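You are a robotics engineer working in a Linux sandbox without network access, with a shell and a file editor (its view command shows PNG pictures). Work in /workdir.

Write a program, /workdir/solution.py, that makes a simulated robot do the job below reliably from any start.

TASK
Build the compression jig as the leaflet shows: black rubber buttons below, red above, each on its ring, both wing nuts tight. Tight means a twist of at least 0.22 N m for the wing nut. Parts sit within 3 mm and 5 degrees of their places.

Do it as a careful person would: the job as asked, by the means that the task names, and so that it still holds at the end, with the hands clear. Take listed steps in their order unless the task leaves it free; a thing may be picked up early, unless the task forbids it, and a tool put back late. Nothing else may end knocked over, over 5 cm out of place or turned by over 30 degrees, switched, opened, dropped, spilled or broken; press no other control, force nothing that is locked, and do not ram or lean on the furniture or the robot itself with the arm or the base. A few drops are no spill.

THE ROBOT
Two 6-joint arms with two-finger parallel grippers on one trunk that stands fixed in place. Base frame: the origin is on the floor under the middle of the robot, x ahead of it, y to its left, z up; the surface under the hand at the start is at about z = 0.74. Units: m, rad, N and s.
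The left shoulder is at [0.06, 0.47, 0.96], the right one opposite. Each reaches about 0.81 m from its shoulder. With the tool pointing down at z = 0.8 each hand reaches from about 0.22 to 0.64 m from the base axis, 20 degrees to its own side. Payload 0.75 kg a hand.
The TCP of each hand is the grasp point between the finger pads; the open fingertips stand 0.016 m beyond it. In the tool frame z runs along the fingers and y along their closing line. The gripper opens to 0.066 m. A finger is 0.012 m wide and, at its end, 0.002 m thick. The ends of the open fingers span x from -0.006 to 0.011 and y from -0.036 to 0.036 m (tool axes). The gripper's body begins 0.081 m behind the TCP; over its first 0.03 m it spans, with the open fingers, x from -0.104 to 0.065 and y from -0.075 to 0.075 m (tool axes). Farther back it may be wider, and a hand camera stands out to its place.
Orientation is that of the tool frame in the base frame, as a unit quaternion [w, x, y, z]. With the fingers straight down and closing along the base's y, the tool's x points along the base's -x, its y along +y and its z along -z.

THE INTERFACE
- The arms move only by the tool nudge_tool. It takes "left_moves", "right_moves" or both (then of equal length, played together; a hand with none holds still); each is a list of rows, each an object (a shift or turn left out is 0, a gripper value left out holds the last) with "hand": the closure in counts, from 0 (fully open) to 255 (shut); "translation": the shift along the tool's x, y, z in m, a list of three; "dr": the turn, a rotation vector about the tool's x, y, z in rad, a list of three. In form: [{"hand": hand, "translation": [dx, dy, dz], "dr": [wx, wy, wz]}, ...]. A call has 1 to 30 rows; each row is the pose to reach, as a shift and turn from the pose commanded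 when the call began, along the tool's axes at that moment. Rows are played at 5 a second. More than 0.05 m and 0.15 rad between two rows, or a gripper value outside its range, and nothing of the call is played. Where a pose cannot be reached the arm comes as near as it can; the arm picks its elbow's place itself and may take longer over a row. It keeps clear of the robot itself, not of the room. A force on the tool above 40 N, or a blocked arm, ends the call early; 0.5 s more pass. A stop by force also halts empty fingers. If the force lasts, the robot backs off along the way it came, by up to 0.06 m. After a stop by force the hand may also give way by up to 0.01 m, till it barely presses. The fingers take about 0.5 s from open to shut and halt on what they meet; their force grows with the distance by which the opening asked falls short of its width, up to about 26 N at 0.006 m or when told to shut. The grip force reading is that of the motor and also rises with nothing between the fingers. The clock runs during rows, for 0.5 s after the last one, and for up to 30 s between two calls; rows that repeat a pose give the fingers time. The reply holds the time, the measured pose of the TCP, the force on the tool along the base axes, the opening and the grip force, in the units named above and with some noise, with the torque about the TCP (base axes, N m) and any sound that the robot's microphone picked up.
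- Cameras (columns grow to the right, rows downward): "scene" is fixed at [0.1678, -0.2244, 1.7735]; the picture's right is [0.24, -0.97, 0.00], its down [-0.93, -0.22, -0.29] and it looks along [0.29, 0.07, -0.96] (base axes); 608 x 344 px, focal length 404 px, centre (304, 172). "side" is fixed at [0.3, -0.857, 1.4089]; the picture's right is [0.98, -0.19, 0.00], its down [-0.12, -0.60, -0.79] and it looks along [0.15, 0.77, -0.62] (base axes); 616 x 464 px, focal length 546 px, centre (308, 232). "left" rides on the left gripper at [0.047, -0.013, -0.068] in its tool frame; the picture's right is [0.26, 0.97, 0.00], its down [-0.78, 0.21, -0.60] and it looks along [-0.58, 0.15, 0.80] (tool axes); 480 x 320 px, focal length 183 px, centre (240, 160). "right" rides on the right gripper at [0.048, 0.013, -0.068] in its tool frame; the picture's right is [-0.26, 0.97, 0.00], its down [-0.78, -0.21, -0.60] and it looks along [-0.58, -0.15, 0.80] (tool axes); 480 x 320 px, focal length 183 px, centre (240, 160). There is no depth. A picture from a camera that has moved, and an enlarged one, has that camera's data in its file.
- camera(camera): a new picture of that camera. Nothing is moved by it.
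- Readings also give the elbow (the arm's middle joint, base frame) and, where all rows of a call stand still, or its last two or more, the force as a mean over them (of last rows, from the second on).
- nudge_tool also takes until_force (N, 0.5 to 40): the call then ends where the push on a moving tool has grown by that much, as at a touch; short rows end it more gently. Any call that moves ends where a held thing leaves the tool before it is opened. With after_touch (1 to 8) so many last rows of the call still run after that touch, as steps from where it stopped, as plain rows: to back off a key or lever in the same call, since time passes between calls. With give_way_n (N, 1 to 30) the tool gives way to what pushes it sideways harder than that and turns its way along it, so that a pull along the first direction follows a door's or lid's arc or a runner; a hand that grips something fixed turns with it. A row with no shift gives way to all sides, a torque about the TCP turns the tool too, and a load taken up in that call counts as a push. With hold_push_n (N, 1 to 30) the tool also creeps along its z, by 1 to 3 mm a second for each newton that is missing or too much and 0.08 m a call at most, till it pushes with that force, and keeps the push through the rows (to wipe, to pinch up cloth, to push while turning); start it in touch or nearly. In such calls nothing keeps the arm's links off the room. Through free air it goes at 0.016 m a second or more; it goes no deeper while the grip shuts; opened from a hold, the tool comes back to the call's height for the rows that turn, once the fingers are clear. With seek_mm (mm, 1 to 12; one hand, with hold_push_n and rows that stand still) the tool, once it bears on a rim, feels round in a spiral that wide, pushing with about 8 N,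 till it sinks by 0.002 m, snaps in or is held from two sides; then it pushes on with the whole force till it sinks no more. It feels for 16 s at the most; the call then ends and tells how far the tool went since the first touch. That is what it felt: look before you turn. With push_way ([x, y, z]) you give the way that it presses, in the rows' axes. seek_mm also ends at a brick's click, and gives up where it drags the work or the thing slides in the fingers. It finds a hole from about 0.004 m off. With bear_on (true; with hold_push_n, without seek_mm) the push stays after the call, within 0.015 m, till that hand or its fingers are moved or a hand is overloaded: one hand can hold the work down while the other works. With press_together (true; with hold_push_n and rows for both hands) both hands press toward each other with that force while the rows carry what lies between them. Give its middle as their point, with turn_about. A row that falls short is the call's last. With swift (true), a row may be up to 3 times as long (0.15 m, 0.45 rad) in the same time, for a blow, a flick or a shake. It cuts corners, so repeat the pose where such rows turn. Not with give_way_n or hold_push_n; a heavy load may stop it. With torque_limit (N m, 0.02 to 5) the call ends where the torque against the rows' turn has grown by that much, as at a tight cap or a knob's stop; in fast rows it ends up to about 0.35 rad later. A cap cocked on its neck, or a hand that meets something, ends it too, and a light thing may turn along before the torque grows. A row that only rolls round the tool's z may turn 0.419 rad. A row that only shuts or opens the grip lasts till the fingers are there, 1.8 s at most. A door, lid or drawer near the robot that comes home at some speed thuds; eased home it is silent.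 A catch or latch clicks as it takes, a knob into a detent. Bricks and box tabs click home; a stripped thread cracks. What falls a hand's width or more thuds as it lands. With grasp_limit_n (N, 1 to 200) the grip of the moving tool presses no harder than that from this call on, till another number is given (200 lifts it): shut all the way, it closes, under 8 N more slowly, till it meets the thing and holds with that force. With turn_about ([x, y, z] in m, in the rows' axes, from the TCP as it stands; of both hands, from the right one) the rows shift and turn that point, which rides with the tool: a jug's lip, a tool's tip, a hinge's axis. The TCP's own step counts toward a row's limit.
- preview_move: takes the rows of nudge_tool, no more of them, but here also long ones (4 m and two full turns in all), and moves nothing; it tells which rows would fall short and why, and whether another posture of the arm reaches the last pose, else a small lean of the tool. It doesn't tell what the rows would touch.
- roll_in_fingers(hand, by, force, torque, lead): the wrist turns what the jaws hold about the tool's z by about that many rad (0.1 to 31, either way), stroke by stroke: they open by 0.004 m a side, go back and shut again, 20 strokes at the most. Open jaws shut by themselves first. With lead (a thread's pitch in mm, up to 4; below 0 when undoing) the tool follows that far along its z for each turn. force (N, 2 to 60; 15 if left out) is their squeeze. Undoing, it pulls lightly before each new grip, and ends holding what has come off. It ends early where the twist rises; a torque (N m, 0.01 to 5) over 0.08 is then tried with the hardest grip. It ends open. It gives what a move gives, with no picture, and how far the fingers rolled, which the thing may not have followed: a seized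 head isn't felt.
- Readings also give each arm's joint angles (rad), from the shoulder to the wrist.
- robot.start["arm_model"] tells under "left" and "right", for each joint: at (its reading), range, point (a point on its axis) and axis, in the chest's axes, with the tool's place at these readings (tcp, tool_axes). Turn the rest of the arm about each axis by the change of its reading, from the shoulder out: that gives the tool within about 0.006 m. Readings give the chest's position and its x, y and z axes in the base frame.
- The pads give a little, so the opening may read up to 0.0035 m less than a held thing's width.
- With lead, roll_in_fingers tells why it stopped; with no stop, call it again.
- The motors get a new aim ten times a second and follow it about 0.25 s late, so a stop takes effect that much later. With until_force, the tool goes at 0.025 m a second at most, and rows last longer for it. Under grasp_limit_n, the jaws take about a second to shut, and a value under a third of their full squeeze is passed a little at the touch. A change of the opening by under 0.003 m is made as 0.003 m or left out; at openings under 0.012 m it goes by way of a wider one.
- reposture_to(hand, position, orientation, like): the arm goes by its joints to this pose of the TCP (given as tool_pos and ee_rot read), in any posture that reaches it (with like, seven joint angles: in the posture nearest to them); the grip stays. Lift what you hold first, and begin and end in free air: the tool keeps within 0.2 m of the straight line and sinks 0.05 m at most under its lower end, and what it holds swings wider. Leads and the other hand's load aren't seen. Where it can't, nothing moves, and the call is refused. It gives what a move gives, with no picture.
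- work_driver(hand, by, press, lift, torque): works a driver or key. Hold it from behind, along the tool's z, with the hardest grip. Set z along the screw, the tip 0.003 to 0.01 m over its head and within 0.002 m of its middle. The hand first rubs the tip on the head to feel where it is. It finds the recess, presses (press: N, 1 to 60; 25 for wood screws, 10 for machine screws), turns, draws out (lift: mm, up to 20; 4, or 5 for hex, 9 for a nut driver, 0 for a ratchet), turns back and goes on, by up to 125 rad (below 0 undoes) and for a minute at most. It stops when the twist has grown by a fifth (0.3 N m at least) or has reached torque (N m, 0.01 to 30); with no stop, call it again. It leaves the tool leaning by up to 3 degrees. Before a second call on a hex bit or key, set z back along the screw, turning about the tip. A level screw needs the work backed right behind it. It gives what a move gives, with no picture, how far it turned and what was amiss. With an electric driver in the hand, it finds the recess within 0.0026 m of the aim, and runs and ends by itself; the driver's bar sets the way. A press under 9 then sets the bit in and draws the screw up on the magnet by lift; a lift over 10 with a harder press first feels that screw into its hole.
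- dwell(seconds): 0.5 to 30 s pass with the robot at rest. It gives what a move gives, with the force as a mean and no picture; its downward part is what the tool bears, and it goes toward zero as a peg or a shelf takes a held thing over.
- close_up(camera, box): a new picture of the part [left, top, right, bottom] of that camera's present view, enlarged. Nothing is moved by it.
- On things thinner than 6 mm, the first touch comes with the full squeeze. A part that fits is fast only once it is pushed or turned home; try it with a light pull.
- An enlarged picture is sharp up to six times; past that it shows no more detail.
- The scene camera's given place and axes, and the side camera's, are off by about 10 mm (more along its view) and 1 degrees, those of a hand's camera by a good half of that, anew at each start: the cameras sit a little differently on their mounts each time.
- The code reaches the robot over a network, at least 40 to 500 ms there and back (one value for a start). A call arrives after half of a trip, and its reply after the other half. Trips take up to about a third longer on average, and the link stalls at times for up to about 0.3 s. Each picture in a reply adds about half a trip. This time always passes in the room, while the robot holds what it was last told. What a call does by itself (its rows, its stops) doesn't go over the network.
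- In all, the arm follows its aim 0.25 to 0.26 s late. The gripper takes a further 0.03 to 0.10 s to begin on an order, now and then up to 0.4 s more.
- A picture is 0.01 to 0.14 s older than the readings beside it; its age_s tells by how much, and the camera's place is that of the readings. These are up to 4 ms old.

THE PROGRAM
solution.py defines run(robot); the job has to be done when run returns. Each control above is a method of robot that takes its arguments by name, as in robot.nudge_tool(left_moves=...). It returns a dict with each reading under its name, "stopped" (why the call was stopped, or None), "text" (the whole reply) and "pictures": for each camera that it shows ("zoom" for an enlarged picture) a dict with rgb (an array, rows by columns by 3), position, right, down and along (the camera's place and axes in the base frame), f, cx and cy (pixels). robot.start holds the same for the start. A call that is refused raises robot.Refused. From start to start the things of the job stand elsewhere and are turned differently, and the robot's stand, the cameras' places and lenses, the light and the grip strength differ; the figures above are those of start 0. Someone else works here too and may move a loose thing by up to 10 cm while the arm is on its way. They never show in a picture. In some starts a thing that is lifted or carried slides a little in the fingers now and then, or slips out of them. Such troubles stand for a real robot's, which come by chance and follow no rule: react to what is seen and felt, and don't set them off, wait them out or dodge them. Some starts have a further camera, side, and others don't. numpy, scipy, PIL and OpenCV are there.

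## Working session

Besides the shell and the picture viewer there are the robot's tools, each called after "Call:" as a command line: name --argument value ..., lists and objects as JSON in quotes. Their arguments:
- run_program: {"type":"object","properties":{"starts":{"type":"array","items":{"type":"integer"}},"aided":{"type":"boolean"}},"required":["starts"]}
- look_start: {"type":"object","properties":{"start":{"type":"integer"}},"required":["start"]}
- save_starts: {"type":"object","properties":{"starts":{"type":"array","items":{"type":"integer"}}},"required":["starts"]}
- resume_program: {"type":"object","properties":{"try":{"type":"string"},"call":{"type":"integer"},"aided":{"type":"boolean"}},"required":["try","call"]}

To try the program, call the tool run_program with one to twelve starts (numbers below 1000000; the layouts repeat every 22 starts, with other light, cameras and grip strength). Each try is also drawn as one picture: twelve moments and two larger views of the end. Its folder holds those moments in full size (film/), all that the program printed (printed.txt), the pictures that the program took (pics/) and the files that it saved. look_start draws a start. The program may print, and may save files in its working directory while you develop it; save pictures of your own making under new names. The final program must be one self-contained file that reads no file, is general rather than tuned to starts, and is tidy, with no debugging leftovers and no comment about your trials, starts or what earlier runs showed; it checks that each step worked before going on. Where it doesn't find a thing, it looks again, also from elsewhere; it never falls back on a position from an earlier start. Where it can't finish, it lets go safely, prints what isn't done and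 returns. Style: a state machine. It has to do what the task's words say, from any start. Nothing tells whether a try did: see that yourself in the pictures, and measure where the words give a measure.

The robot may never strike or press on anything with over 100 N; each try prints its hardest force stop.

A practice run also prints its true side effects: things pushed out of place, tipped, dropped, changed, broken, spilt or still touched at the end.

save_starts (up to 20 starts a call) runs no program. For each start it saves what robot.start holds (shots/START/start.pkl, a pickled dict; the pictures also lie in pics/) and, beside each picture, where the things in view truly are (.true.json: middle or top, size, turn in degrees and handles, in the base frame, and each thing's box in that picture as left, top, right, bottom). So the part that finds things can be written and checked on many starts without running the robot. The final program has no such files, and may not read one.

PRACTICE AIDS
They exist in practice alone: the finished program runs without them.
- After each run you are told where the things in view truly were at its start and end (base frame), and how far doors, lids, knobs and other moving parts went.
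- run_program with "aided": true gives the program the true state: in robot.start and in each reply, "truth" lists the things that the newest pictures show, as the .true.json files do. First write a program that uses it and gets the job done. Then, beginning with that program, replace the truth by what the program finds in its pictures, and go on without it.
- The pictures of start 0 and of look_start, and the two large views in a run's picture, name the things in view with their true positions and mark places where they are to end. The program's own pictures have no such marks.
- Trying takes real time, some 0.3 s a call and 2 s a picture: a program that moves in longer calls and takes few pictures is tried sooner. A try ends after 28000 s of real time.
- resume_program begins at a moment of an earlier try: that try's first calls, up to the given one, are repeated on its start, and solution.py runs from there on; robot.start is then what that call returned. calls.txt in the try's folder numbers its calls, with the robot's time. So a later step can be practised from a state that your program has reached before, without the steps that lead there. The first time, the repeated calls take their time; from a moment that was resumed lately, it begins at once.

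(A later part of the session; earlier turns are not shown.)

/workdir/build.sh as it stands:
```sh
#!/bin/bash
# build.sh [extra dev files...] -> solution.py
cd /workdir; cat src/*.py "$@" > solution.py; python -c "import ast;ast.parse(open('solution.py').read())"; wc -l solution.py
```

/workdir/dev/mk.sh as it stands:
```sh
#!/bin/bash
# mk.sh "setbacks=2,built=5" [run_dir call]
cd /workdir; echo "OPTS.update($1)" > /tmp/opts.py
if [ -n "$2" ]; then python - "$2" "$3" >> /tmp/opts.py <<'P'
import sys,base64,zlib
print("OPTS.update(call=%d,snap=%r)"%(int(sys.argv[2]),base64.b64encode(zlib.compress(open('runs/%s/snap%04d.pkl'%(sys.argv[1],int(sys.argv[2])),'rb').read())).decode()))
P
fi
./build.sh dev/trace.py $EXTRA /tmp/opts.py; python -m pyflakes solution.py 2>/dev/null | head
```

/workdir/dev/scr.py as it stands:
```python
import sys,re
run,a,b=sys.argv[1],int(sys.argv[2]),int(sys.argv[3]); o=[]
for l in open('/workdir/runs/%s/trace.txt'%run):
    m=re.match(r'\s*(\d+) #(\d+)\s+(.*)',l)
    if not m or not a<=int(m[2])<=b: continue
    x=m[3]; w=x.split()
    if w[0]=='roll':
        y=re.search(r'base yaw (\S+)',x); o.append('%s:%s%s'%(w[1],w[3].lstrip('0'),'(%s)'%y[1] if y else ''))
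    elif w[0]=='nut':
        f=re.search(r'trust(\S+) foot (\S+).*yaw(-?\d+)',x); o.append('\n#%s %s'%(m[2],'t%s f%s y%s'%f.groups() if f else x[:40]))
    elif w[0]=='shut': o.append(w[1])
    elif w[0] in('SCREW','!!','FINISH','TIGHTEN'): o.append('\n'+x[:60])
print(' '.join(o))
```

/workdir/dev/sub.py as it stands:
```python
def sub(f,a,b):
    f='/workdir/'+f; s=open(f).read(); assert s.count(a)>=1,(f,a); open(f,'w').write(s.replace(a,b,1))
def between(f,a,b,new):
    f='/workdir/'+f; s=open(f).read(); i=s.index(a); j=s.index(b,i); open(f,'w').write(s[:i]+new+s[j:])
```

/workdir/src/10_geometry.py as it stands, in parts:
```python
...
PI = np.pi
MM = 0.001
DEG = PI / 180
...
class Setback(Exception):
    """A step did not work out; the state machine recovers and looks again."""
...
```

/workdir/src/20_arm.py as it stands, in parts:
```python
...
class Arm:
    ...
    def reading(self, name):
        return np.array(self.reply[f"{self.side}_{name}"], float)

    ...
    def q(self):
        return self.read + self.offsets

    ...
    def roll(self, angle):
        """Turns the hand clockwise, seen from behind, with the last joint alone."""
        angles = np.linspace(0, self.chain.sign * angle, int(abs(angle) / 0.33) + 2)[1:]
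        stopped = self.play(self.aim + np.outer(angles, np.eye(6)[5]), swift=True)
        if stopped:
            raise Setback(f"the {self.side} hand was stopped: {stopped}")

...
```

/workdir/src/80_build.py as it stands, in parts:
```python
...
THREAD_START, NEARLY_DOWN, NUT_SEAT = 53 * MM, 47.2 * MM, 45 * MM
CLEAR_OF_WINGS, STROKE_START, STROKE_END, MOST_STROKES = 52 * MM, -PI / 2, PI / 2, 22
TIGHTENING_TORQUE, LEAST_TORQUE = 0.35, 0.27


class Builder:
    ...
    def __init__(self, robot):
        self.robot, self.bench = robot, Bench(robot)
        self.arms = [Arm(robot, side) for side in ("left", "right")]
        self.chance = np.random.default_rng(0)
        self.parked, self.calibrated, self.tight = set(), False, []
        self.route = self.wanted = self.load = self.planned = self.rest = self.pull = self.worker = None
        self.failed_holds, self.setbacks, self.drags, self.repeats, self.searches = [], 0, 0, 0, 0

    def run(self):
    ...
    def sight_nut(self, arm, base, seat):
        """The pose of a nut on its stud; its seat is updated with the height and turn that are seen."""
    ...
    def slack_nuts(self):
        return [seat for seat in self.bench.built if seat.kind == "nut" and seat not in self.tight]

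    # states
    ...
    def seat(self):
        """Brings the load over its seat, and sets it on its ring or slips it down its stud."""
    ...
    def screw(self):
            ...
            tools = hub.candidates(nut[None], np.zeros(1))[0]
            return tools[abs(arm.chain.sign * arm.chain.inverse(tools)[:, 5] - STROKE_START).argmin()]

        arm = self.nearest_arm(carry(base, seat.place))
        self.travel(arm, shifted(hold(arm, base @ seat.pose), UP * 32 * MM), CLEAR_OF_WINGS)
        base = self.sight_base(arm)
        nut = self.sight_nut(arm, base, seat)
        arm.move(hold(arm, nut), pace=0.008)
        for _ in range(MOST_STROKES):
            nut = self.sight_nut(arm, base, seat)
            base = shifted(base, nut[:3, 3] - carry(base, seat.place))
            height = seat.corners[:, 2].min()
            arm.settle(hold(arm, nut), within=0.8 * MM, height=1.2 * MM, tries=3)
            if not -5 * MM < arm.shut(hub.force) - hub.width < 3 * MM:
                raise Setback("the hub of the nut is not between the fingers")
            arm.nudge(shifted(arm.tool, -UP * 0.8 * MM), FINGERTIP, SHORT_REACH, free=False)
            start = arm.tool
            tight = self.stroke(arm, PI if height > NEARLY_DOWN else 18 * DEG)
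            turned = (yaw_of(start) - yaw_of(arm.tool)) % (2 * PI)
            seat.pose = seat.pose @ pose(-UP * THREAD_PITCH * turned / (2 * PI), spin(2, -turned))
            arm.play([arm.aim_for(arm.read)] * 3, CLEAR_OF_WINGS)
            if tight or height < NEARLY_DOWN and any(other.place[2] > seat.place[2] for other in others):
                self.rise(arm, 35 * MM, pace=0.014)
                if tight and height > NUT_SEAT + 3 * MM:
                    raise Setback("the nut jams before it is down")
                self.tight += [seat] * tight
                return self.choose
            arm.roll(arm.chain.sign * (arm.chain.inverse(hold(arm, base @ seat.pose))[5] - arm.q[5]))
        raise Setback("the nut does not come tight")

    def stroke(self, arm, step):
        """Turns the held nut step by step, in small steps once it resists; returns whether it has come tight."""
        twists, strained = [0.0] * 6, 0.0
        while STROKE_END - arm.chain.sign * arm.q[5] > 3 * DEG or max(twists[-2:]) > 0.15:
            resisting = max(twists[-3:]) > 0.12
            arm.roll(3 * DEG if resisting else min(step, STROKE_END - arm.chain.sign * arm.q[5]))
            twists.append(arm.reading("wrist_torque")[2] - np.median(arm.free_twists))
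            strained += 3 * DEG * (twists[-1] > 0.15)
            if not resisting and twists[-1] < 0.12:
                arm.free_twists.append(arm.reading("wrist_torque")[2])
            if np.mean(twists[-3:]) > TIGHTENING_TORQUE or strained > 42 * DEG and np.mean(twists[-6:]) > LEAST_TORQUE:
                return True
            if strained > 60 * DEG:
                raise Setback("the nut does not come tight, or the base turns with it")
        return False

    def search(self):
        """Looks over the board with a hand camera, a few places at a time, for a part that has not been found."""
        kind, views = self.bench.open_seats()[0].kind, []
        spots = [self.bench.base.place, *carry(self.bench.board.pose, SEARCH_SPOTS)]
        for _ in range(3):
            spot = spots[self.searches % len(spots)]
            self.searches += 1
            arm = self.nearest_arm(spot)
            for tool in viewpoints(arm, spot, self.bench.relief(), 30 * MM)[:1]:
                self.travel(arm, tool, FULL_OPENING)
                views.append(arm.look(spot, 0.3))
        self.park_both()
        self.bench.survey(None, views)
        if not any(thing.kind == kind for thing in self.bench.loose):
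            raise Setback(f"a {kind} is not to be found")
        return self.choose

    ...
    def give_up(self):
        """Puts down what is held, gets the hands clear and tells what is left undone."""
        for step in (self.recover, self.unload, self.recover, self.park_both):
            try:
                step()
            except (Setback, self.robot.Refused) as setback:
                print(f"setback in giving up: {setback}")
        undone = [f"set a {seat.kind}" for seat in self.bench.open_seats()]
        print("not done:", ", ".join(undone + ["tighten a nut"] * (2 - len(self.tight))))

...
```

```bash
cd /workdir && python - <<'P'
import sys; sys.path.insert(0,'dev')
from sub import *
f='src/80_build.py'
sub(f,'''CLEAR_OF_WINGS, STROKE_START, STROKE_END, MOST_STROKES = 52 * MM, -PI / 2, PI / 2, 22
TIGHTENING_TORQUE, LEAST_TORQUE = 0.35, 0.27
''','''CLEAR_OF_WINGS, STROKE_START, STROKE_END, MOST_STROKES = 52 * MM, -PI / 2, PI / 2, 70
TIGHTENING_TORQUE, TIGHTENING_ROUNDS = 0.42, 2
''')
sub(f,'''        self.failed_holds, self.setbacks, self.drags, self.repeats, self.searches = [], 0, 0, 0, 0
''','''        self.failed_holds = []
        self.setbacks = self.drags = self.repeats = self.searches = self.strokes = 0
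''')
sub(f,'''        return [seat for seat in self.bench.built if seat.kind == "nut" and seat not in self.tight]
''','''        """The nuts that are still to be tightened in this round."""
        rounds = len(self.tight) // 2
        return [seat for seat in self.bench.built
                if seat.kind == "nut" and self.tight.count(seat) == rounds < TIGHTENING_ROUNDS]
''')
sub(f,'''        for _ in range(MOST_STROKES):
            nut = self.sight_nut(arm, base, seat)
''','''        while self.strokes < MOST_STROKES:
            self.strokes += 1
            nut = self.sight_nut(arm, base, seat)
''')
sub(f,'''            tight = self.stroke(arm, PI if height > NEARLY_DOWN else 18 * DEG)
''','''            tight = self.stroke(arm, PI if height > NEARLY_DOWN else 6 * DEG if seat in self.tight else 18 * DEG)
''')
sub(f,'''        raise Setback("the nut does not come tight")

''','''        return self.give_up

''')
between(f,'''        twists, strained = [0.0] * 6, 0.0
''','''    def search(self):''','''        twists = [0.0] * 3
        while STROKE_END - arm.chain.sign * arm.q[5] > 3 * DEG:
            resisting = max(twists[-3:]) > 0.12
            arm.roll(3 * DEG if resisting else min(step, STROKE_END - arm.chain.sign * arm.q[5]))
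            twists.append(arm.reading("wrist_torque")[2] - np.median(arm.free_twists))
            if not resisting and twists[-1] < 0.12:
                arm.free_twists.append(arm.reading("wrist_torque")[2])
            if np.mean(twists[-3:]) > TIGHTENING_TORQUE:
                return True
        return False

''')
sub(f,'(2 - len(self.tight))','(2 - len(set(self.tight)))')
P
sed -n '/def stroke/,/def search/p' src/80_build.py; cat dev/t_loose.py; grep -n "LIMIT\|range" src/20_arm.py | head; ./build.sh; timeout 280 python dev/mock.py 0 2>&1 | tail -5
```

```text
    def stroke(self, arm, step):
        """Turns the held nut step by step, in small steps once it resists; returns whether it has come tight."""
        twists = [0.0] * 3
        while STROKE_END - arm.chain.sign * arm.q[5] > 3 * DEG:
            resisting = max(twists[-3:]) > 0.12
            arm.roll(3 * DEG if resisting else min(step, STROKE_END - arm.chain.sign * arm.q[5]))
            twists.append(arm.reading("wrist_torque")[2] - np.median(arm.free_twists))
            if not resisting and twists[-1] < 0.12:
                arm.free_twists.append(arm.reading("wrist_torque")[2])
            if np.mean(twists[-3:]) > TIGHTENING_TORQUE:
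                return True
        return False

    def search(self):
exec(open('/workdir/dev/lib.py').read())
ims=[]
for run in runs(sys.argv[1]):
    out=[]
    for r in load_views(run,lambda n:n.startswith('loose')):
        b=load_snap(run,r.call); centre=r.view.hit(r.view.size/2,r.T[2,3]); 
        place=r.T[:3,3] if norm(centre-r.T[:3,3])>.012 else centre
        F=locate(r.view,r.kind,place,.012,b.bench.ground(),r.others,reaches=(10,6,4,3,2)); t=true_of(r,r.kind,place)
        if not F: out.append('%d NONE'%r.call); continue
        tl=min(t['tilt'],180-t['tilt']) if t else -1; dz=F.pose[2,3]*1e3-t['centre'][2]*1e3 if t else 0
        out.append('%d:%s %.2f z%.1f'%(r.call,r.kind[:2],F.trust,dz)+(' TILT%.0f/%.0f'%(lean_of(F.pose)/DEG,tl) if abs(lean_of(F.pose)/DEG-tl)>5 else ''))
    print(run,', '.join(out))
141:        for first in range(0, len(aims), 30):
169:        return np.array([np.interp(marks, length, dense[:, j]) for j in range(6)]).T
215:        return self.chain.inverse(np.array([twisted(start, step * k / count) for k in range(1, count + 1)]))
224:        """The joints q, unwound to the side where the arm is now and kept within their ranges."""
226:        return np.clip(path - self.offsets, JOINT_LOW - 0.08, JOINT_HIGH + 0.08 * (np.arange(6) != 1)) + self.offsets
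269:        for _ in range(2):
276:        for _ in range(tries):
301:        for _ in range(4):
2232 solution.py
not done: tighten a nut, tighten a nut
0 13s cpu, 1521s sim, 752 calls re:R0+0 ~ DRAG DRAG DRAG sp:L0+0 sp:R0-10 bl:R0+0 bl:R0+0 bl:R0-15 pl:L0-10 sp:L0+0 sp:L0-20 re:R0+0 re:R0+0 re:R0-55 pl:L0+25 wa:R0+0 wa:R0+0 nu:R2+35 ~15(47) nu:L0+0 nu:R2+35 ~28(47) nu:R0+0 SCREW
```

```bash
cd /workdir && grep -n "torque" dev/mock.py | head -5; dev/mk.sh "setbacks=9,watch=1"
```

```text
11:            r.update({h+'_tool_pos':T[:3,3],h+'_ee_rot':[w,x,y,z],h+'_joint angles':np.insert(q,2,0),h+'_grip_width':s.w[h],h+'_wrist_torque':[0,0,getattr(s,'tz',0.)],h+'_wrist_force':[0,0,0]})
2405 solution.py
```

Call:
run_program --starts '[2,3,7,9,12,13,14,16,17,18]' --aided true

```text
start 2: the program ran to its end; ended at 843 s after 503 calls; force stops 0; side effects: none; picture: runs/027_start2/film.png
truly, at the start (base frame, m): compression jig base middle [0.536, -0.12, 0.79], turned 87.0 degrees; brass spacer middle [0.666, -0.115, 0.745], turned -5.0 degrees; brass spacer middle [0.373, 0.206, 0.757], turned 5.0 degrees; black rubber button middle [0.423, -0.064, 0.758], turned -176.0 degrees; black rubber button middle [0.665, -0.419, 0.753], turned 6.0 degrees; black rubber button middle [0.617, -0.449, 0.753], turned -88.0 degrees; pressure plate middle [0.515, 0.14, 0.766], turned -90.0 degrees; brass spacer middle [0.413, 0.226, 0.757], turned 21.0 degrees; brass spacer middle [0.391, 0.114, 0.757], turned -131.0 degrees; red rubber button middle [0.398, -0.196, 0.758], turned 115.0 degrees; red rubber button middle [0.415, 0.024, 0.758], turned 77.0 degrees; red rubber button middle [0.36, -0.096, 0.758], turned -107.0 degrees; pressure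 plate middle [0.6, 0.14, 0.766], turned -90.0 degrees; thick washer middle [0.58, -0.25, 0.762], turned -90.0 degrees; thick washer middle [0.58, -0.31, 0.762], turned -90.0 degrees; wing nut middle [0.608, -0.355, 0.76], turned -76.0 degrees
truly, at the end (base frame, m): compression jig base middle [0.414, -0.061, 0.79], turned 129.0 degrees; brass spacer middle [0.666, -0.115, 0.745], turned -5.0 degrees; brass spacer middle [0.371, -0.007, 0.769], turned -8.0 degrees; black rubber button middle [0.436, -0.088, 0.77], turned -177.0 degrees; black rubber button middle [0.391, -0.033, 0.77], turned -26.0 degrees; black rubber button middle [0.414, -0.06, 0.77], turned 106.0 degrees; pressure plate middle [0.414, -0.061, 0.78], turned -51.0 degrees; brass spacer middle [0.458, -0.115, 0.789], turned -23.0 degrees; brass spacer middle [0.458, -0.116, 0.769], turned -160.0 degrees; red rubber button middle [0.398, -0.196, 0.758], turned 115.0 degrees; red rubber button middle [0.458, 0.236, 0.758], turned 77.0 degrees; red rubber button middle [0.36, -0.096, 0.758], turned -107.0 degrees; pressure plate middle [0.6, 0.14, 0.766], turned -90.0 degrees; thick washer middle [0.58, -0.25, 0.762], turned -90.0 degrees; thick washer middle [0.58, -0.31, 0.762], turned -90.0 degrees; wing nut middle [0.608, -0.353, 0.76], turned -76.0 degrees
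setback in fetch: the spacer is not where it was
setback in fetch: no way is found to pick up the spacer
setback in fetch: the fingers have missed the spacer
setback in fetch: the spacer is not where it was
setback in fetch: the spacer is not where it was
setback in fetch: no way is found to pick up the spacer
setback in choose: no way is found to slide the base within reach
setback in fetch: no way is found to pick up the spacer
setback in fetch: the spacer is not where it was
setback in choose: no way is found to slide the base within reach

start 3: the program ran to its end; ended at 1535 s after 1075 calls; force stops 0; side effects: none; picture: runs/027_start3/film.png
truly, at the start (base frame, m): compression jig base middle [0.499, 0.078, 0.79], turned 4.0 degrees; brass spacer middle [0.677, 0.29, 0.745], turned -150.0 degrees; brass spacer middle [0.448, 0.293, 0.757], turned -133.0 degrees; black rubber button middle [0.4, -0.025, 0.758], turned -113.0 degrees; black rubber button middle [0.366, -0.335, 0.758], turned 83.0 degrees; black rubber button middle [0.375, -0.207, 0.758], turned 44.0 degrees; pressure plate middle [0.515, 0.24, 0.766], turned -90.0 degrees; brass spacer middle [0.395, 0.212, 0.757], turned -15.0 degrees; brass spacer middle [0.39, 0.275, 0.757], turned -132.0 degrees; red rubber button middle [0.507, -0.15, 0.758], turned -90.0 degrees; red rubber button middle [0.524, -0.042, 0.758], turned 136.0 degrees; red rubber button middle [0.64, -0.312, 0.758], turned 81.0 degrees; pressure plate middle [0.6, 0.24, 0.766], turned -90.0 degrees; thick washer middle [0.58, -0.15, 0.762], turned -90.0 degrees; thick washer middle [0.58, -0.21, 0.762], turned -90.0 degrees; wing nut middle [0.523, -0.209, 0.76], turned 119.0 degrees
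truly, at the end (base frame, m): compression jig base middle [0.375, -0.019, 0.79], turned -34.0 degrees; brass spacer middle [0.433, -0.058, 0.789], turned 173.0 degrees; brass spacer middle [0.433, -0.058, 0.769], turned -177.0 degrees; black rubber button middle [0.345, 0.002, 0.77], turned -105.0 degrees; black rubber button middle [0.376, -0.018, 0.77], turned 77.0 degrees; black rubber button middle [0.405, -0.039, 0.77], turned 23.0 degrees; pressure plate middle [0.375, -0.018, 0.78], turned -34.0 degrees; brass spacer middle [0.318, 0.021, 0.789], turned -20.0 degrees; brass spacer middle [0.317, 0.02, 0.769], turned -160.0 degrees; red rubber button middle [0.346, 0.002, 0.79], turned -97.0 degrees; red rubber button middle [0.406, -0.039, 0.79], turned -156.0 degrees; red rubber button middle [0.375, -0.018, 0.79], turned 105.0 degrees; pressure plate middle [0.376, -0.019, 0.8], turned -34.0 degrees; thick washer middle [0.433, -0.057, 0.806], turned -90.0 degrees; thick washer middle [0.317, 0.021, 0.807], turned -43.0 degrees; wing nut middle [0.318, 0.021, 0.819], turned 50.0 degrees
setback in fetch: the fingers do not get down to the nut
the jig is built and both wing nuts are tight

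start 7: the program ran to its end; ended at 1658 s after 1154 calls; force stops 0; side effects: none; picture: runs/027_start7/film.png
truly, at the start (base frame, m): compression jig base middle [0.567, 0.02, 0.79], turned 11.0 degrees; brass spacer middle [0.537, -0.17, 0.757], turned -170.0 degrees; brass spacer middle [0.351, 0.166, 0.757], turned 110.0 degrees; black rubber button middle [0.413, -0.061, 0.758], turned 50.0 degrees; black rubber button middle [0.524, -0.104, 0.758], turned 37.0 degrees; black rubber button middle [0.388, -0.343, 0.758], turned 29.0 degrees; pressure plate middle [0.515, 0.19, 0.766], turned -90.0 degrees; brass spacer middle [0.405, 0.144, 0.757], turned 3.0 degrees; brass spacer middle [0.4, 0.241, 0.757], turned 63.0 degrees; red rubber button middle [0.41, 0.002, 0.758], turned -60.0 degrees; red rubber button middle [0.661, -0.11, 0.754], turned -65.0 degrees; red rubber button middle [0.357, -0.243, 0.758], turned -101.0 degrees; pressure plate middle [0.6, 0.19, 0.766], turned -90.0 degrees; thick washer middle [0.58, -0.2, 0.762], turned -90.0 degrees; thick washer middle [0.58, -0.26, 0.762], turned -90.0 degrees; wing nut middle [0.618, -0.342, 0.76], turned 118.0 degrees
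truly, at the end (base frame, m): compression jig base middle [0.372, -0.039, 0.79], turned -31.0 degrees; brass spacer middle [0.311, -0.003, 0.769], turned -166.0 degrees; brass spacer middle [0.433, -0.074, 0.789], turned 86.0 degrees; black rubber button middle [0.341, -0.021, 0.77], turned 69.0 degrees; black rubber button middle [0.402, -0.057, 0.77], turned -19.0 degrees; black rubber button middle [0.371, -0.038, 0.77], turned 18.0 degrees; pressure plate middle [0.373, -0.039, 0.78], turned -31.0 degrees; brass spacer middle [0.433, -0.074, 0.769], turned -1.0 degrees; brass spacer middle [0.312, -0.003, 0.789], turned 73.0 degrees; red rubber button middle [0.341, -0.019, 0.79], turned -41.0 degrees; red rubber button middle [0.403, -0.057, 0.79], turned 7.0 degrees; red rubber button middle [0.371, -0.039, 0.79], turned -112.0 degrees; pressure plate middle [0.373, -0.039, 0.8], turned -30.0 degrees; thick washer middle [0.433, -0.073, 0.806], turned -95.0 degrees; thick washer middle [0.312, -0.003, 0.807], turned -48.0 degrees; wing nut middle [0.432, -0.074, 0.818], turned -176.0 degrees
setback in fetch: the spacer is not where it was
setback in screw: the base is not where it was
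setback in screw: the nut is not to be seen on its stud
the jig is built and both wing nuts are tight

start 9: the program ran to its end; ended at 1637 s after 1149 calls; force stops 0; side effects: none; picture: runs/027_start9/film.png
truly, at the start (base frame, m): compression jig base middle [0.555, -0.154, 0.79], turned 178.0 degrees; brass spacer middle [0.663, 0.153, 0.751], turned -92.0 degrees; brass spacer middle [0.409, 0.118, 0.757], turned -7.0 degrees; black rubber button middle [0.493, -0.244, 0.758], turned -21.0 degrees; black rubber button middle [0.608, -0.052, 0.758], turned -124.0 degrees; black rubber button middle [0.613, -0.433, 0.758], turned 175.0 degrees; pressure plate middle [0.515, 0.14, 0.766], turned -90.0 degrees; brass spacer middle [0.365, 0.218, 0.757], turned 112.0 degrees; brass spacer middle [0.437, 0.25, 0.757], turned -90.0 degrees; red rubber button middle [0.381, -0.116, 0.758], turned -119.0 degrees; red rubber button middle [0.516, -0.319, 0.758], turned 26.0 degrees; red rubber button middle [0.635, -0.337, 0.758], turned -56.0 degrees; pressure plate middle [0.6, 0.14, 0.766], turned -90.0 degrees; thick washer middle [0.58, -0.25, 0.762], turned -90.0 degrees; thick washer middle [0.58, -0.31, 0.762], turned -90.0 degrees; wing nut middle [0.359, -0.196, 0.76], turned 19.0 degrees
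truly, at the end (base frame, m): compression jig base middle [0.409, -0.042, 0.79], turned 134.0 degrees; brass spacer middle [0.457, -0.093, 0.789], turned -129.0 degrees; brass spacer middle [0.457, -0.092, 0.769], turned -90.0 degrees; black rubber button middle [0.409, -0.041, 0.77], turned -29.0 degrees; black rubber button middle [0.435, -0.068, 0.77], turned -28.0 degrees; black rubber button middle [0.385, -0.016, 0.77], turned 154.0 degrees; pressure plate middle [0.408, -0.042, 0.78], turned -46.0 degrees; brass spacer middle [0.36, 0.008, 0.789], turned 100.0 degrees; brass spacer middle [0.36, 0.008, 0.769], turned -153.0 degrees; red rubber button middle [0.384, -0.016, 0.79], turned -141.0 degrees; red rubber button middle [0.408, -0.042, 0.79], turned 5.0 degrees; red rubber button middle [0.431, -0.067, 0.79], turned -63.0 degrees; pressure plate middle [0.409, -0.041, 0.8], turned -46.0 degrees; thick washer middle [0.458, -0.093, 0.806], turned -108.0 degrees; thick washer middle [0.361, 0.008, 0.806], turned -61.0 degrees; wing nut middle [0.457, -0.092, 0.818], turned 79.0 degrees
setback in seat: the black button does not go to its ring
the jig is built and both wing nuts are tight

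start 12: the program ran to its end; ended at 2035 s after 1231 calls; force stops 0; side effects: none; picture: runs/027_start12/film.png
truly, at the start (base frame, m): compression jig base middle [0.633, -0.074, 0.79], turned 83.0 degrees; brass spacer middle [0.361, 0.097, 0.757], turned 112.0 degrees; brass spacer middle [0.45, 0.231, 0.757], turned 113.0 degrees; black rubber button middle [0.387, -0.066, 0.758], turned -87.0 degrees; black rubber button middle [0.352, -0.269, 0.758], turned -137.0 degrees; black rubber button middle [0.597, -0.377, 0.758], turned 146.0 degrees; pressure plate middle [0.515, 0.19, 0.766], turned -90.0 degrees; brass spacer middle [0.386, 0.21, 0.757], turned -175.0 degrees; brass spacer middle [0.388, 0.142, 0.757], turned 80.0 degrees; red rubber button middle [0.45, -0.024, 0.758], turned -173.0 degrees; red rubber button middle [0.402, -0.405, 0.755], turned -4.0 degrees; red rubber button middle [0.522, -0.172, 0.758], turned 28.0 degrees; pressure plate middle [0.6, 0.19, 0.766], turned -90.0 degrees; thick washer middle [0.58, -0.2, 0.762], turned -90.0 degrees; thick washer middle [0.58, -0.26, 0.762], turned -90.0 degrees; wing nut middle [0.358, -0.129, 0.76], turned 64.0 degrees
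truly, at the end (base frame, m): compression jig base middle [0.375, -0.053, 0.79], turned -20.0 degrees; brass spacer middle [0.441, -0.077, 0.769], turned 111.0 degrees; brass spacer middle [0.31, -0.029, 0.769], turned 74.0 degrees; black rubber button middle [0.341, -0.04, 0.77], turned -112.0 degrees; black rubber button middle [0.409, -0.065, 0.77], turned -125.0 degrees; black rubber button middle [0.375, -0.053, 0.77], turned 137.0 degrees; pressure plate middle [0.376, -0.053, 0.78], turned 160.0 degrees; brass spacer middle [0.441, -0.078, 0.789], turned 161.0 degrees; brass spacer middle [0.309, -0.029, 0.789], turned 71.0 degrees; red rubber button middle [0.375, -0.052, 0.79], turned 175.0 degrees; red rubber button middle [0.409, -0.066, 0.79], turned -30.0 degrees; red rubber button middle [0.342, -0.04, 0.79], turned 36.0 degrees; pressure plate middle [0.375, -0.053, 0.8], turned -20.0 degrees; thick washer middle [0.441, -0.078, 0.807], turned -70.0 degrees; thick washer middle [0.31, -0.029, 0.806], turned -84.0 degrees; wing nut middle [0.309, -0.029, 0.818], turned -4.0 degrees
setback in drag: the base is not where it was
setback in seat: the right arm was stopped: stopped in row 8 (right hand): the held thing left the tool; the commanded pose is now the measured one
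setback in fetch: the black is not where it was
setback in fetch: the left arm was stopped: stopped in row 8 (left hand): the held thing left the tool; the commanded pose is now the measured one
setback in seat: the plate does not go onto the stud
the jig is built and both wing nuts are tight

start 13: the program ran to its end; ended at 1669 s after 1096 calls; force stops 0; side effects: none; picture: runs/027_start13/film.png
truly, at the start (base frame, m): compression jig base middle [0.556, -0.066, 0.79], turned -177.0 degrees; brass spacer middle [0.357, -0.038, 0.757], turned -6.0 degrees; brass spacer middle [0.451, 0.148, 0.757], turned -45.0 degrees; black rubber button middle [0.409, -0.075, 0.758], turned 5.0 degrees; black rubber button middle [0.405, -0.414, 0.758], turned 112.0 degrees; black rubber button middle [0.632, -0.362, 0.758], turned 144.0 degrees; pressure plate middle [0.515, 0.14, 0.766], turned -90.0 degrees; brass spacer middle [0.35, 0.161, 0.757], turned 135.0 degrees; brass spacer middle [0.387, 0.228, 0.757], turned 12.0 degrees; red rubber button middle [0.447, -0.184, 0.758], turned -5.0 degrees; red rubber button middle [0.444, -0.362, 0.758], turned 68.0 degrees; red rubber button middle [0.38, -0.361, 0.758], turned 148.0 degrees; pressure plate middle [0.6, 0.14, 0.766], turned -90.0 degrees; thick washer middle [0.58, -0.25, 0.762], turned -90.0 degrees; thick washer middle [0.58, -0.31, 0.762], turned -90.0 degrees; wing nut middle [0.579, -0.202, 0.76], turned -81.0 degrees
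truly, at the end (base frame, m): compression jig base middle [0.375, -0.052, 0.79], turned 172.0 degrees; brass spacer middle [0.305, -0.042, 0.769], turned -13.0 degrees; brass spacer middle [0.444, -0.061, 0.769], turned -51.0 degrees; black rubber button middle [0.375, -0.051, 0.77], turned -2.0 degrees; black rubber button middle [0.411, -0.056, 0.77], turned 124.0 degrees; pressure plate middle [0.375, -0.052, 0.78], turned -8.0 degrees; brass spacer middle [0.305, -0.042, 0.789], turned 137.0 degrees; brass spacer middle [0.444, -0.061, 0.789], turned -27.0 degrees; red rubber button middle [0.375, -0.051, 0.79], turned -11.0 degrees; red rubber button middle [0.338, -0.047, 0.79], turned 107.0 degrees; red rubber button middle [0.411, -0.057, 0.79], turned 142.0 degrees; pressure plate middle [0.375, -0.052, 0.801], turned -8.0 degrees; thick washer middle [0.443, -0.062, 0.807], turned -105.0 degrees; thick washer middle [0.305, -0.041, 0.806], turned -59.0 degrees; wing nut middle [0.444, -0.061, 0.819], turned -78.0 degrees; wing nut middle [0.306, -0.042, 0.818], turned -11.0 degrees
setback in fetch: the spacer is not where it was
setback in screw: the nut is not to be seen on its stud
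the jig is built and both wing nuts are tight

start 14: the program ran to its end; ended at 1475 s after 1021 calls; force stops 0; side effects: none; picture: runs/027_start14/film.png
truly, at the start (base frame, m): compression jig base middle [0.515, -0.09, 0.79], turned -90.0 degrees; brass spacer middle [0.36, 0.06, 0.757], turned -26.0 degrees; brass spacer middle [0.45, 0.213, 0.757], turned 81.0 degrees; black rubber button middle [0.45, -0.087, 0.758], turned -73.0 degrees; black rubber button middle [0.61, -0.011, 0.758], turned 122.0 degrees; black rubber button middle [0.396, -0.333, 0.758], turned 25.0 degrees; pressure plate middle [0.515, 0.14, 0.766], turned -90.0 degrees; brass spacer middle [0.386, 0.22, 0.757], turned -7.0 degrees; brass spacer middle [0.394, 0.124, 0.757], turned 116.0 degrees; red rubber button middle [0.394, -0.184, 0.758], turned -166.0 degrees; red rubber button middle [0.436, -0.385, 0.758], turned 160.0 degrees; red rubber button middle [0.341, -0.324, 0.758], turned 131.0 degrees; pressure plate middle [0.6, 0.14, 0.766], turned -90.0 degrees; thick washer middle [0.58, -0.25, 0.762], turned -90.0 degrees; thick washer middle [0.58, -0.31, 0.762], turned -90.0 degrees; wing nut middle [0.536, -0.316, 0.76], turned 117.0 degrees
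truly, at the end (base frame, m): compression jig base middle [0.399, -0.063, 0.79], turned -50.0 degrees; brass spacer middle [0.444, -0.117, 0.769], turned -25.0 degrees; brass spacer middle [0.355, -0.01, 0.769], turned 51.0 degrees; black rubber button middle [0.422, -0.09, 0.77], turned 1.0 degrees; black rubber button middle [0.375, -0.035, 0.77], turned 31.0 degrees; black rubber button middle [0.399, -0.063, 0.77], turned 69.0 degrees; pressure plate middle [0.399, -0.064, 0.78], turned -51.0 degrees; brass spacer middle [0.355, -0.009, 0.789], turned -40.0 degrees; brass spacer middle [0.444, -0.117, 0.789], turned 112.0 degrees; red rubber button middle [0.376, -0.034, 0.79], turned 163.0 degrees; red rubber button middle [0.399, -0.062, 0.79], turned 159.0 degrees; red rubber button middle [0.422, -0.089, 0.79], turned 115.0 degrees; pressure plate middle [0.399, -0.063, 0.8], turned -51.0 degrees; thick washer middle [0.354, -0.009, 0.806], turned -76.0 degrees; thick washer middle [0.444, -0.117, 0.806], turned -68.0 degrees; wing nut middle [0.444, -0.117, 0.818], turned 21.0 degrees
the jig is built and both wing nuts are tight

start 16: the program ran to its end; ended at 1991 s after 1266 calls; force stops 1, the hardest at 40 N; side effects: none; picture: runs/027_start16/film.png
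truly, at the start (base frame, m): compression jig base middle [0.347, -0.045, 0.79], turned -80.0 degrees; brass spacer middle [0.577, -0.038, 0.757], turned -128.0 degrees; brass spacer middle [0.382, 0.206, 0.757], turned -67.0 degrees; black rubber button middle [0.393, -0.257, 0.758], turned 135.0 degrees; black rubber button middle [0.665, -0.402, 0.753], turned 63.0 degrees; black rubber button middle [0.371, -0.182, 0.758], turned 57.0 degrees; pressure plate middle [0.515, 0.14, 0.766], turned -90.0 degrees; brass spacer middle [0.378, 0.16, 0.757], turned 98.0 degrees; brass spacer middle [0.429, 0.161, 0.757], turned 92.0 degrees; red rubber button middle [0.43, -0.162, 0.758], turned 176.0 degrees; red rubber button middle [0.649, -0.157, 0.758], turned -153.0 degrees; red rubber button middle [0.663, -0.345, 0.753], turned -141.0 degrees; pressure plate middle [0.6, 0.14, 0.766], turned -90.0 degrees; thick washer middle [0.58, -0.25, 0.762], turned -90.0 degrees; thick washer middle [0.58, -0.31, 0.762], turned -90.0 degrees; wing nut middle [0.579, -0.173, 0.76], turned 51.0 degrees
truly, at the end (base frame, m): compression jig base middle [0.358, -0.048, 0.79], turned -82.0 degrees; brass spacer middle [0.369, -0.117, 0.769], turned -126.0 degrees; brass spacer middle [0.348, 0.021, 0.769], turned -95.0 degrees; black rubber button middle [0.358, -0.048, 0.77], turned 136.0 degrees; black rubber button middle [0.353, -0.012, 0.77], turned -2.0 degrees; black rubber button middle [0.364, -0.083, 0.77], turned 134.0 degrees; pressure plate middle [0.359, -0.048, 0.78], turned -82.0 degrees; brass spacer middle [0.348, 0.022, 0.789], turned 85.0 degrees; brass spacer middle [0.368, -0.118, 0.789], turned 130.0 degrees; red rubber button middle [0.363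, -0.084, 0.79], turned -88.0 degrees; red rubber button middle [0.358, -0.049, 0.79], turned -106.0 degrees; red rubber button middle [0.353, -0.012, 0.791], turned -70.0 degrees; pressure plate middle [0.359, -0.048, 0.801], turned -82.0 degrees; thick washer middle [0.368, -0.117, 0.806], turned -81.0 degrees; thick washer middle [0.349, 0.021, 0.807], turned -89.0 degrees; wing nut middle [0.348, 0.021, 0.819], turned 156.0 degrees
setback in seat: the red button does not go to its ring
setback in seat: the right arm cannot reach its goal
setback in seat: the red does not lie still in the fingers
setback in seat: the red does not lie still in the fingers
setback in seat: the left arm was stopped: stopped in row 5 (left hand): the force on the tool passed its limit at 40 N (the readings are from after the stop); the commanded pose is now the measured one
setback in screw: the hub of the nut is not between the fingers
setback in screw: the hub of the nut is not between the fingers
the jig is built and both wing nuts are tight

start 17: the program ran to its end; ended at 1760 s after 1183 calls; force stops 0; side effects: none; picture: runs/027_start17/film.png
truly, at the start (base frame, m): compression jig base middle [0.563, -0.04, 0.79], turned 179.0 degrees; brass spacer middle [0.44, 0.01, 0.757], turned 127.0 degrees; brass spacer middle [0.432, 0.193, 0.757], turned 3.0 degrees; black rubber button middle [0.403, -0.17, 0.758], turned 106.0 degrees; black rubber button middle [0.356, -0.25, 0.758], turned 11.0 degrees; black rubber button middle [0.535, -0.322, 0.758], turned -14.0 degrees; pressure plate middle [0.515, 0.14, 0.766], turned -90.0 degrees; brass spacer middle [0.363, 0.21, 0.757], turned 8.0 degrees; brass spacer middle [0.42, 0.245, 0.757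], turned -71.0 degrees; red rubber button middle [0.387, -0.088, 0.758], turned -106.0 degrees; red rubber button middle [0.351, -0.174, 0.758], turned -70.0 degrees; red rubber button middle [0.651, -0.374, 0.758], turned 138.0 degrees; pressure plate middle [0.6, 0.14, 0.766], turned -90.0 degrees; thick washer middle [0.58, -0.25, 0.762], turned -90.0 degrees; thick washer middle [0.58, -0.31, 0.762], turned -90.0 degrees; wing nut middle [0.623, -0.241, 0.76], turned 90.0 degrees
truly, at the end (base frame, m): compression jig base middle [0.389, -0.054, 0.79], turned 162.0 degrees; brass spacer middle [0.455, -0.076, 0.769], turned 123.0 degrees; brass spacer middle [0.455, -0.075, 0.789], turned -15.0 degrees; black rubber button middle [0.355, -0.043, 0.77], turned 72.0 degrees; black rubber button middle [0.421, -0.066, 0.77], turned -8.0 degrees; black rubber button middle [0.389, -0.053, 0.77], turned -18.0 degrees; pressure plate middle [0.389, -0.053, 0.78], turned -18.0 degrees; brass spacer middle [0.322, -0.032, 0.789], turned 4.0 degrees; brass spacer middle [0.322, -0.032, 0.769], turned -102.0 degrees; red rubber button middle [0.354, -0.042, 0.79], turned -65.0 degrees; red rubber button middle [0.389, -0.053, 0.79], turned -73.0 degrees; red rubber button middle [0.422, -0.065, 0.79], turned 134.0 degrees; pressure plate middle [0.389, -0.054, 0.8], turned -18.0 degrees; thick washer middle [0.456, -0.075, 0.806], turned -101.0 degrees; thick washer middle [0.323, -0.032, 0.807], turned -57.0 degrees; wing nut middle [0.322, -0.032, 0.819], turned -109.0 degrees
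setback in fetch: no way is found to pick up the nut
setback in fetch: no way is found to pick up the nut
setback in fetch: the nut is not where it was
setback in screw: the right hand was stopped: stopped in row 6 (right hand): the held thing left the tool; the commanded pose is now the measured one
the jig is built and both wing nuts are tight

start 18: the program ran to its end; ended at 662 s after 408 calls; force stops 0; side effects: none; picture: runs/027_start18/film.png
truly, at the start (base frame, m): compression jig base middle [0.354, -0.116, 0.79], turned -106.0 degrees; brass spacer middle [0.545, 0.318, 0.751], turned 59.0 degrees; brass spacer middle [0.462, 0.295, 0.757], turned 168.0 degrees; black rubber button middle [0.48, -0.029, 0.758], turned 93.0 degrees; black rubber button middle [0.465, -0.263, 0.758], turned 99.0 degrees; black rubber button middle [0.663, -0.219, 0.753], turned -9.0 degrees; pressure plate middle [0.515, 0.19, 0.766], turned -90.0 degrees; brass spacer middle [0.411, 0.179, 0.757], turned -133.0 degrees; brass spacer middle [0.361, 0.197, 0.757], turned -39.0 degrees; red rubber button middle [0.509, -0.168, 0.758], turned -116.0 degrees; red rubber button middle [0.608, -0.374, 0.758], turned 66.0 degrees; red rubber button middle [0.53, -0.29, 0.758], turned 0.0 degrees; pressure plate middle [0.6, 0.19, 0.766], turned -90.0 degrees; thick washer middle [0.58, -0.2, 0.762], turned -90.0 degrees; thick washer middle [0.58, -0.26, 0.762], turned -90.0 degrees; wing nut middle [0.533, -0.369, 0.76], turned 155.0 degrees
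truly, at the end (base frame, m): compression jig base middle [0.372, 0.056, 0.79], turned -99.0 degrees; brass spacer middle [0.545, 0.318, 0.75], turned 60.0 degrees; brass spacer middle [0.361, -0.013, 0.769], turned 141.0 degrees; black rubber button middle [0.371, 0.055, 0.77], turned 93.0 degrees; black rubber button middle [0.366, 0.02, 0.77], turned 160.0 degrees; black rubber button middle [0.378, 0.092, 0.77], turned -24.0 degrees; pressure plate middle [0.371, 0.057, 0.78], turned -99.0 degrees; brass spacer middle [0.382, 0.125, 0.769], turned -143.0 degrees; brass spacer middle [0.361, -0.014, 0.789], turned -41.0 degrees; red rubber button middle [0.509, -0.168, 0.758], turned -116.0 degrees; red rubber button middle [0.608, -0.374, 0.758], turned 66.0 degrees; red rubber button middle [0.53, -0.29, 0.758], turned 0.0 degrees; pressure plate middle [0.6, 0.19, 0.766], turned -90.0 degrees; thick washer middle [0.58, -0.2, 0.762], turned -90.0 degrees; thick washer middle [0.58, -0.26, 0.762], turned -90.0 degrees; wing nut middle [0.531, -0.368, 0.76], turned 156.0 degrees
setback in fetch: the spacer is not where it was
setback in fetch: no way is found to pick up the spacer
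setback in fetch: no way is found to pick up the spacer
setback in fetch: the spacer is not where it was
setback in fetch: the spacer is not where it was
setback in fetch: no way is found to pick up the spacer
setback in fetch: no way is found to pick up the spacer
setback in fetch: no way is found to pick up the spacer
setback in fetch: no way is found to pick up the spacer
setback in fetch: the spacer is not where it was
```

```bash
cd /workdir; cp solution.py /tmp/sol027.py; for s in 3 7 9 12 13 14 16 17; do echo "== $s"; grep FINAL runs/027_start$s/trace.txt | sed 's/.*FINAL//' | grep -o "\(bla\|red\)\[[^]]*\]" | tr '\n' ' '; echo; done; python dev/scr.py 027_start14 0 2000 | tail -22 | cut -c1-330 | sed 's/([-0-9.]*)//g'
```

```text
== 3
bla[-37,1,6] bla[0,1,6] bla[36,0,6] red[-36,1,26] red[37,1,26] red[-1,1,26] 
== 7
bla[-36,-1,6] bla[35,0,6] bla[-1,0,6] red[-37,1,26] red[36,1,26] red[-1,-1,26] 
== 9
bla[1,-1,6] bla[-37,-1,6] bla[35,-1,6] red[36,0,26] red[1,1,26] red[-33,2,26] 
== 12
bla[-36,1,6] bla[36,0,6] bla[0,0,6] red[0,1,26] red[36,-1,26] red[-35,1,26] 
== 13
bla[0,-1,6] bla[36,0,6] bla[-36,-1,6] red[0,-1,26] red[37,0,26] red[-36,0,26] 
== 14
bla[35,0,6] bla[-37,0,6] bla[0,0,6] red[-37,1,26] red[-1,1,26] red[35,1,26] 
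== 16
bla[0,0,6] bla[-36,0,6] bla[35,1,6] red[36,0,26] red[1,0,26] red[-36,0,27] 
== 17
bla[36,0,6] bla[-34,2,6] bla[0,-1,6] red[37,-1,26] red[0,-1,26] red[-35,0,26] 
#789 t0.86 f49.4 y23 w15.2 180:.2 22:.22 
#798 t0.87 f48.8 y-157 w15.2 180:.2 23:.15 
#808 t0.88 f48.1 y23 w15.2 180:.14 22:.09 
#818 t0.83 f47.4 y-157 w15.2 180:.18 23:.14 
#827 t0.86 f46.9 y22 w15.2 18:.17 18:.13 18:.16 18:.18 18:.19 18:.16 18:.18 18:.15 18:.1 18:.15 18:.18 
#847 t0.87 f46.3 y-155 w15.2 18:.18 18:.11 18:.17 18:.12 18:.18 18:.12 18:.15 18:.17 18:.09 18:.16 18:.17 6:.16 
SCREW 
#870 t0.87 f45.5 y-142 
#872 t0.89 f45.8 y-142 w15.2 18:.14 18:.12 18:.15 18:.13 18:.12 18:.18 18:.18 18:.12 18:.14 18:.21 18:.22 4:.21 
SCREW 
#892 t0.85 f45.3 y4 
#894 t0.84 f45.5 y4 w15.2 18:.07 18:.19 18:.24 18:.25 18:.35 3:.35 3:.33 3:.37 3:.34 3:.36 3:.4 3:.39 3:.4 3:.44 3:.37 3:.37 3:.41 3:.43 3:.37 3:.35 3:.48 3:.62 3:.54 3:.63 
SCREW 
#948 t0.88 f44.8 y42 
#950 t0.86 f45.6 y42 w15.2 18:.08 18:.37 3:.35 3:.38 3:.51 3:.57 3:.64 
SCREW 
#972 t0.89 f44.9 y33 
#974 t0.87 f45.7 y34 w15.2 6:.19 6:.12 6:.09 6:.21 6:.35 3:.61 3:.65 3:.67 
SCREW 
#996 t0.89 f44.8 y-102 
#998 t0.87 f45.6 y-103 w15.2 6:.12 6:.18 6:.09 6:.24 6:.29 3:.27 3:.26 3:.42 3:.63 3:.53 3:.69 
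FINISH
```

```bash
cd /workdir && cat dev/tr.sh; grep -n "seated\|!!" runs/027_start9/trace.txt | cut -c1-150 | head -40; echo; grep -n "seated\|!!" runs/027_start17/trace.txt | cut -c1-150 | head -14
```

```text
#!/bin/bash
# tr.sh run from to
awk -v a=$2 -v b=$3 '{n=substr($2,2)+0; if(n>=a&&n<=b) print}' /workdir/runs/$1/trace.txt | cut -c6-${4:-150}
49: 164 #103    seated spacer trust0.89 off[ 0.9 -0.3 -0.1] err[-2.   2.   0.4] tilt1/0
67: 201 #129    seated spacer trust0.86 off[-0.5  0.5 -0.3] err[-1.2  3.1  0.2] tilt2/0
86: 239 #152    seated black trust0.90 off[ 0.1 -0.2  0.2] err[-3.7  2.2  1.1] tilt0/0
105: 275 #179    seated black trust0.91 off[0.2 0.4 0. ] err[-2.5  2.4  0.7] tilt0/0
106: 275 #180    seated black trust0.93 off[-0.6  0.8  0.2] err[-2.4  3.2  1. ] tilt0/0
129: 330 #220 !! SETBACK the black button does not go to its ring
143: 372 #247    seated black trust0.92 off[-0.2  0.1  0.1] err[-2.5  1.4  0.6] tilt1/0
144: 372 #248    seated black trust0.94 off[-1.3  0.7 -0.3] err[-2.4  2.5  0.1] tilt1/0
145: 372 #249    seated black trust0.88 off[ 0.3 -0.1 -0. ] err[-2.1  2.   0.2] tilt1/0
164: 416 #276    seated plate trust0.93 off[-0.2 -0.3  0.7] err[-0.8  3.1  1.4] tilt1/0
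182: 450 #301    seated spacer trust0.88 off[-0.5 -0.2 -0.5] err[-1.9  3.4 -0.1] tilt2/0
210: 526 #347    seated spacer trust0.86 off[-0.6  0.1 -0.7] err[-3.4  2.8  0.2] tilt3/0
229: 557 #373    seated red trust0.93 off[-0.5  1.6  0.1] err[-3.2  2.8  0.7] tilt0/0
248: 588 #396    seated red trust0.90 off[-1.4  1.3  0. ] err[-3.7  3.6  0.2] tilt0/0
249: 588 #397    seated red trust0.90 off[-0.9 -0.1  0.1] err[-3.7  3.3  0.3] tilt2/0
268: 610 #418    seated red trust0.91 off[ 0.1 -0.3 -0. ] err[-3.1  2.6 -0.1] tilt0/0
269: 610 #419    seated red trust0.88 off[-0.  -0.2  0. ] err[-3.6  2.7 -0.1] tilt0/0
288: 650 #447    seated red trust0.93 off[-0.  -0.3 -0. ] err[-3.3  2.4  0.2] tilt0/0
289: 650 #448    seated red trust0.91 off[-0.  -0.2  0.1] err[-3.8  2.5  0.2] tilt0/0
290: 650 #449    seated red trust0.89 off[-1.6  0.1 -0. ] err[-2.8  2.7  0.2] tilt0/0
309: 695 #476    seated plate trust0.97 off[-0.7  0.4  0. ] err[-2.3  3.5  0.5] tilt0/0
327: 742 #505    seated washer trust0.86 off[ 0.2  0.9 -0.4] err[-3.6  1.9  0.2] tilt1/0
345: 776 #530    seated washer trust0.82 off[ 0.3 -0.5 -0.4] err[-2.9  3.   0.6] tilt3/0
377: 859 #586    seated nut trust0.87 off[-0.2 -0.4  0.1] notruth
408: 941 #640    seated nut trust0.87 off[-0.9 -0.5  1. ] err[-4.   2.7  2.1] tilt2/0

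69: 216 #126    seated spacer trust0.88 off[-0.3 -0.2 -0.2] err[-1.2  1.5  0.7] tilt3/0
87: 264 #153    seated spacer trust0.87 off[-0.4 -0.1 -0.1] err[-0.7  3.8  0.8] tilt2/0
106: 295 #177    seated black trust0.89 off[ 0.4 -0.2  0. ] err[-0.5  3.3  1.8] tilt0/0
131: 349 #216    seated black trust0.89 off[ 0.7 -0.1 -0. ] err[0.1 3.1 1.6] tilt0/0
132: 349 #217    seated black trust0.91 off[ 0.2  1.2 -0.1] err[-0.1  2.8  1.6] tilt0/0
151: 384 #243    seated black trust0.88 off[ 0.5 -0.3  0. ] err[-0.1  3.4  0.8] tilt0/0
152: 384 #244    seated black trust0.84 off[0.2 1.  0. ] err[-0.1  3.   0.8] tilt0/0
153: 384 #245    seated black trust0.91 off[-0.6 -1.5 -0. ] err[0.5 3.1 0.7] tilt0/0
172: 444 #277    seated plate trust0.87 off[-0.3  0.7  1. ] err[0.1 3.  2.4] tilt1/0
190: 480 #302    seated spacer trust0.85 off[-0.6  0.3 -0.4] err[-0.3  2.5  1.7] tilt1/0
208: 521 #330    seated spacer trust0.84 off[ 1.4 -1.5  0.2] err[0.4 2.  1.3] tilt1/0
227: 563 #356    seated red trust0.91 off[0.3 1.9 0. ] err[-0.2  3.3  1.3] tilt0/0
246: 594 #381    seated red trust0.93 off[ 0.8  1.6 -0.1] err[-0.7  2.7  1.2] tilt0/0
265: 623 #403    seated red trust0.93 off[ 0.8  1.6 -0.1] err[-0.8  2.6  1.4] tilt0/0
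```

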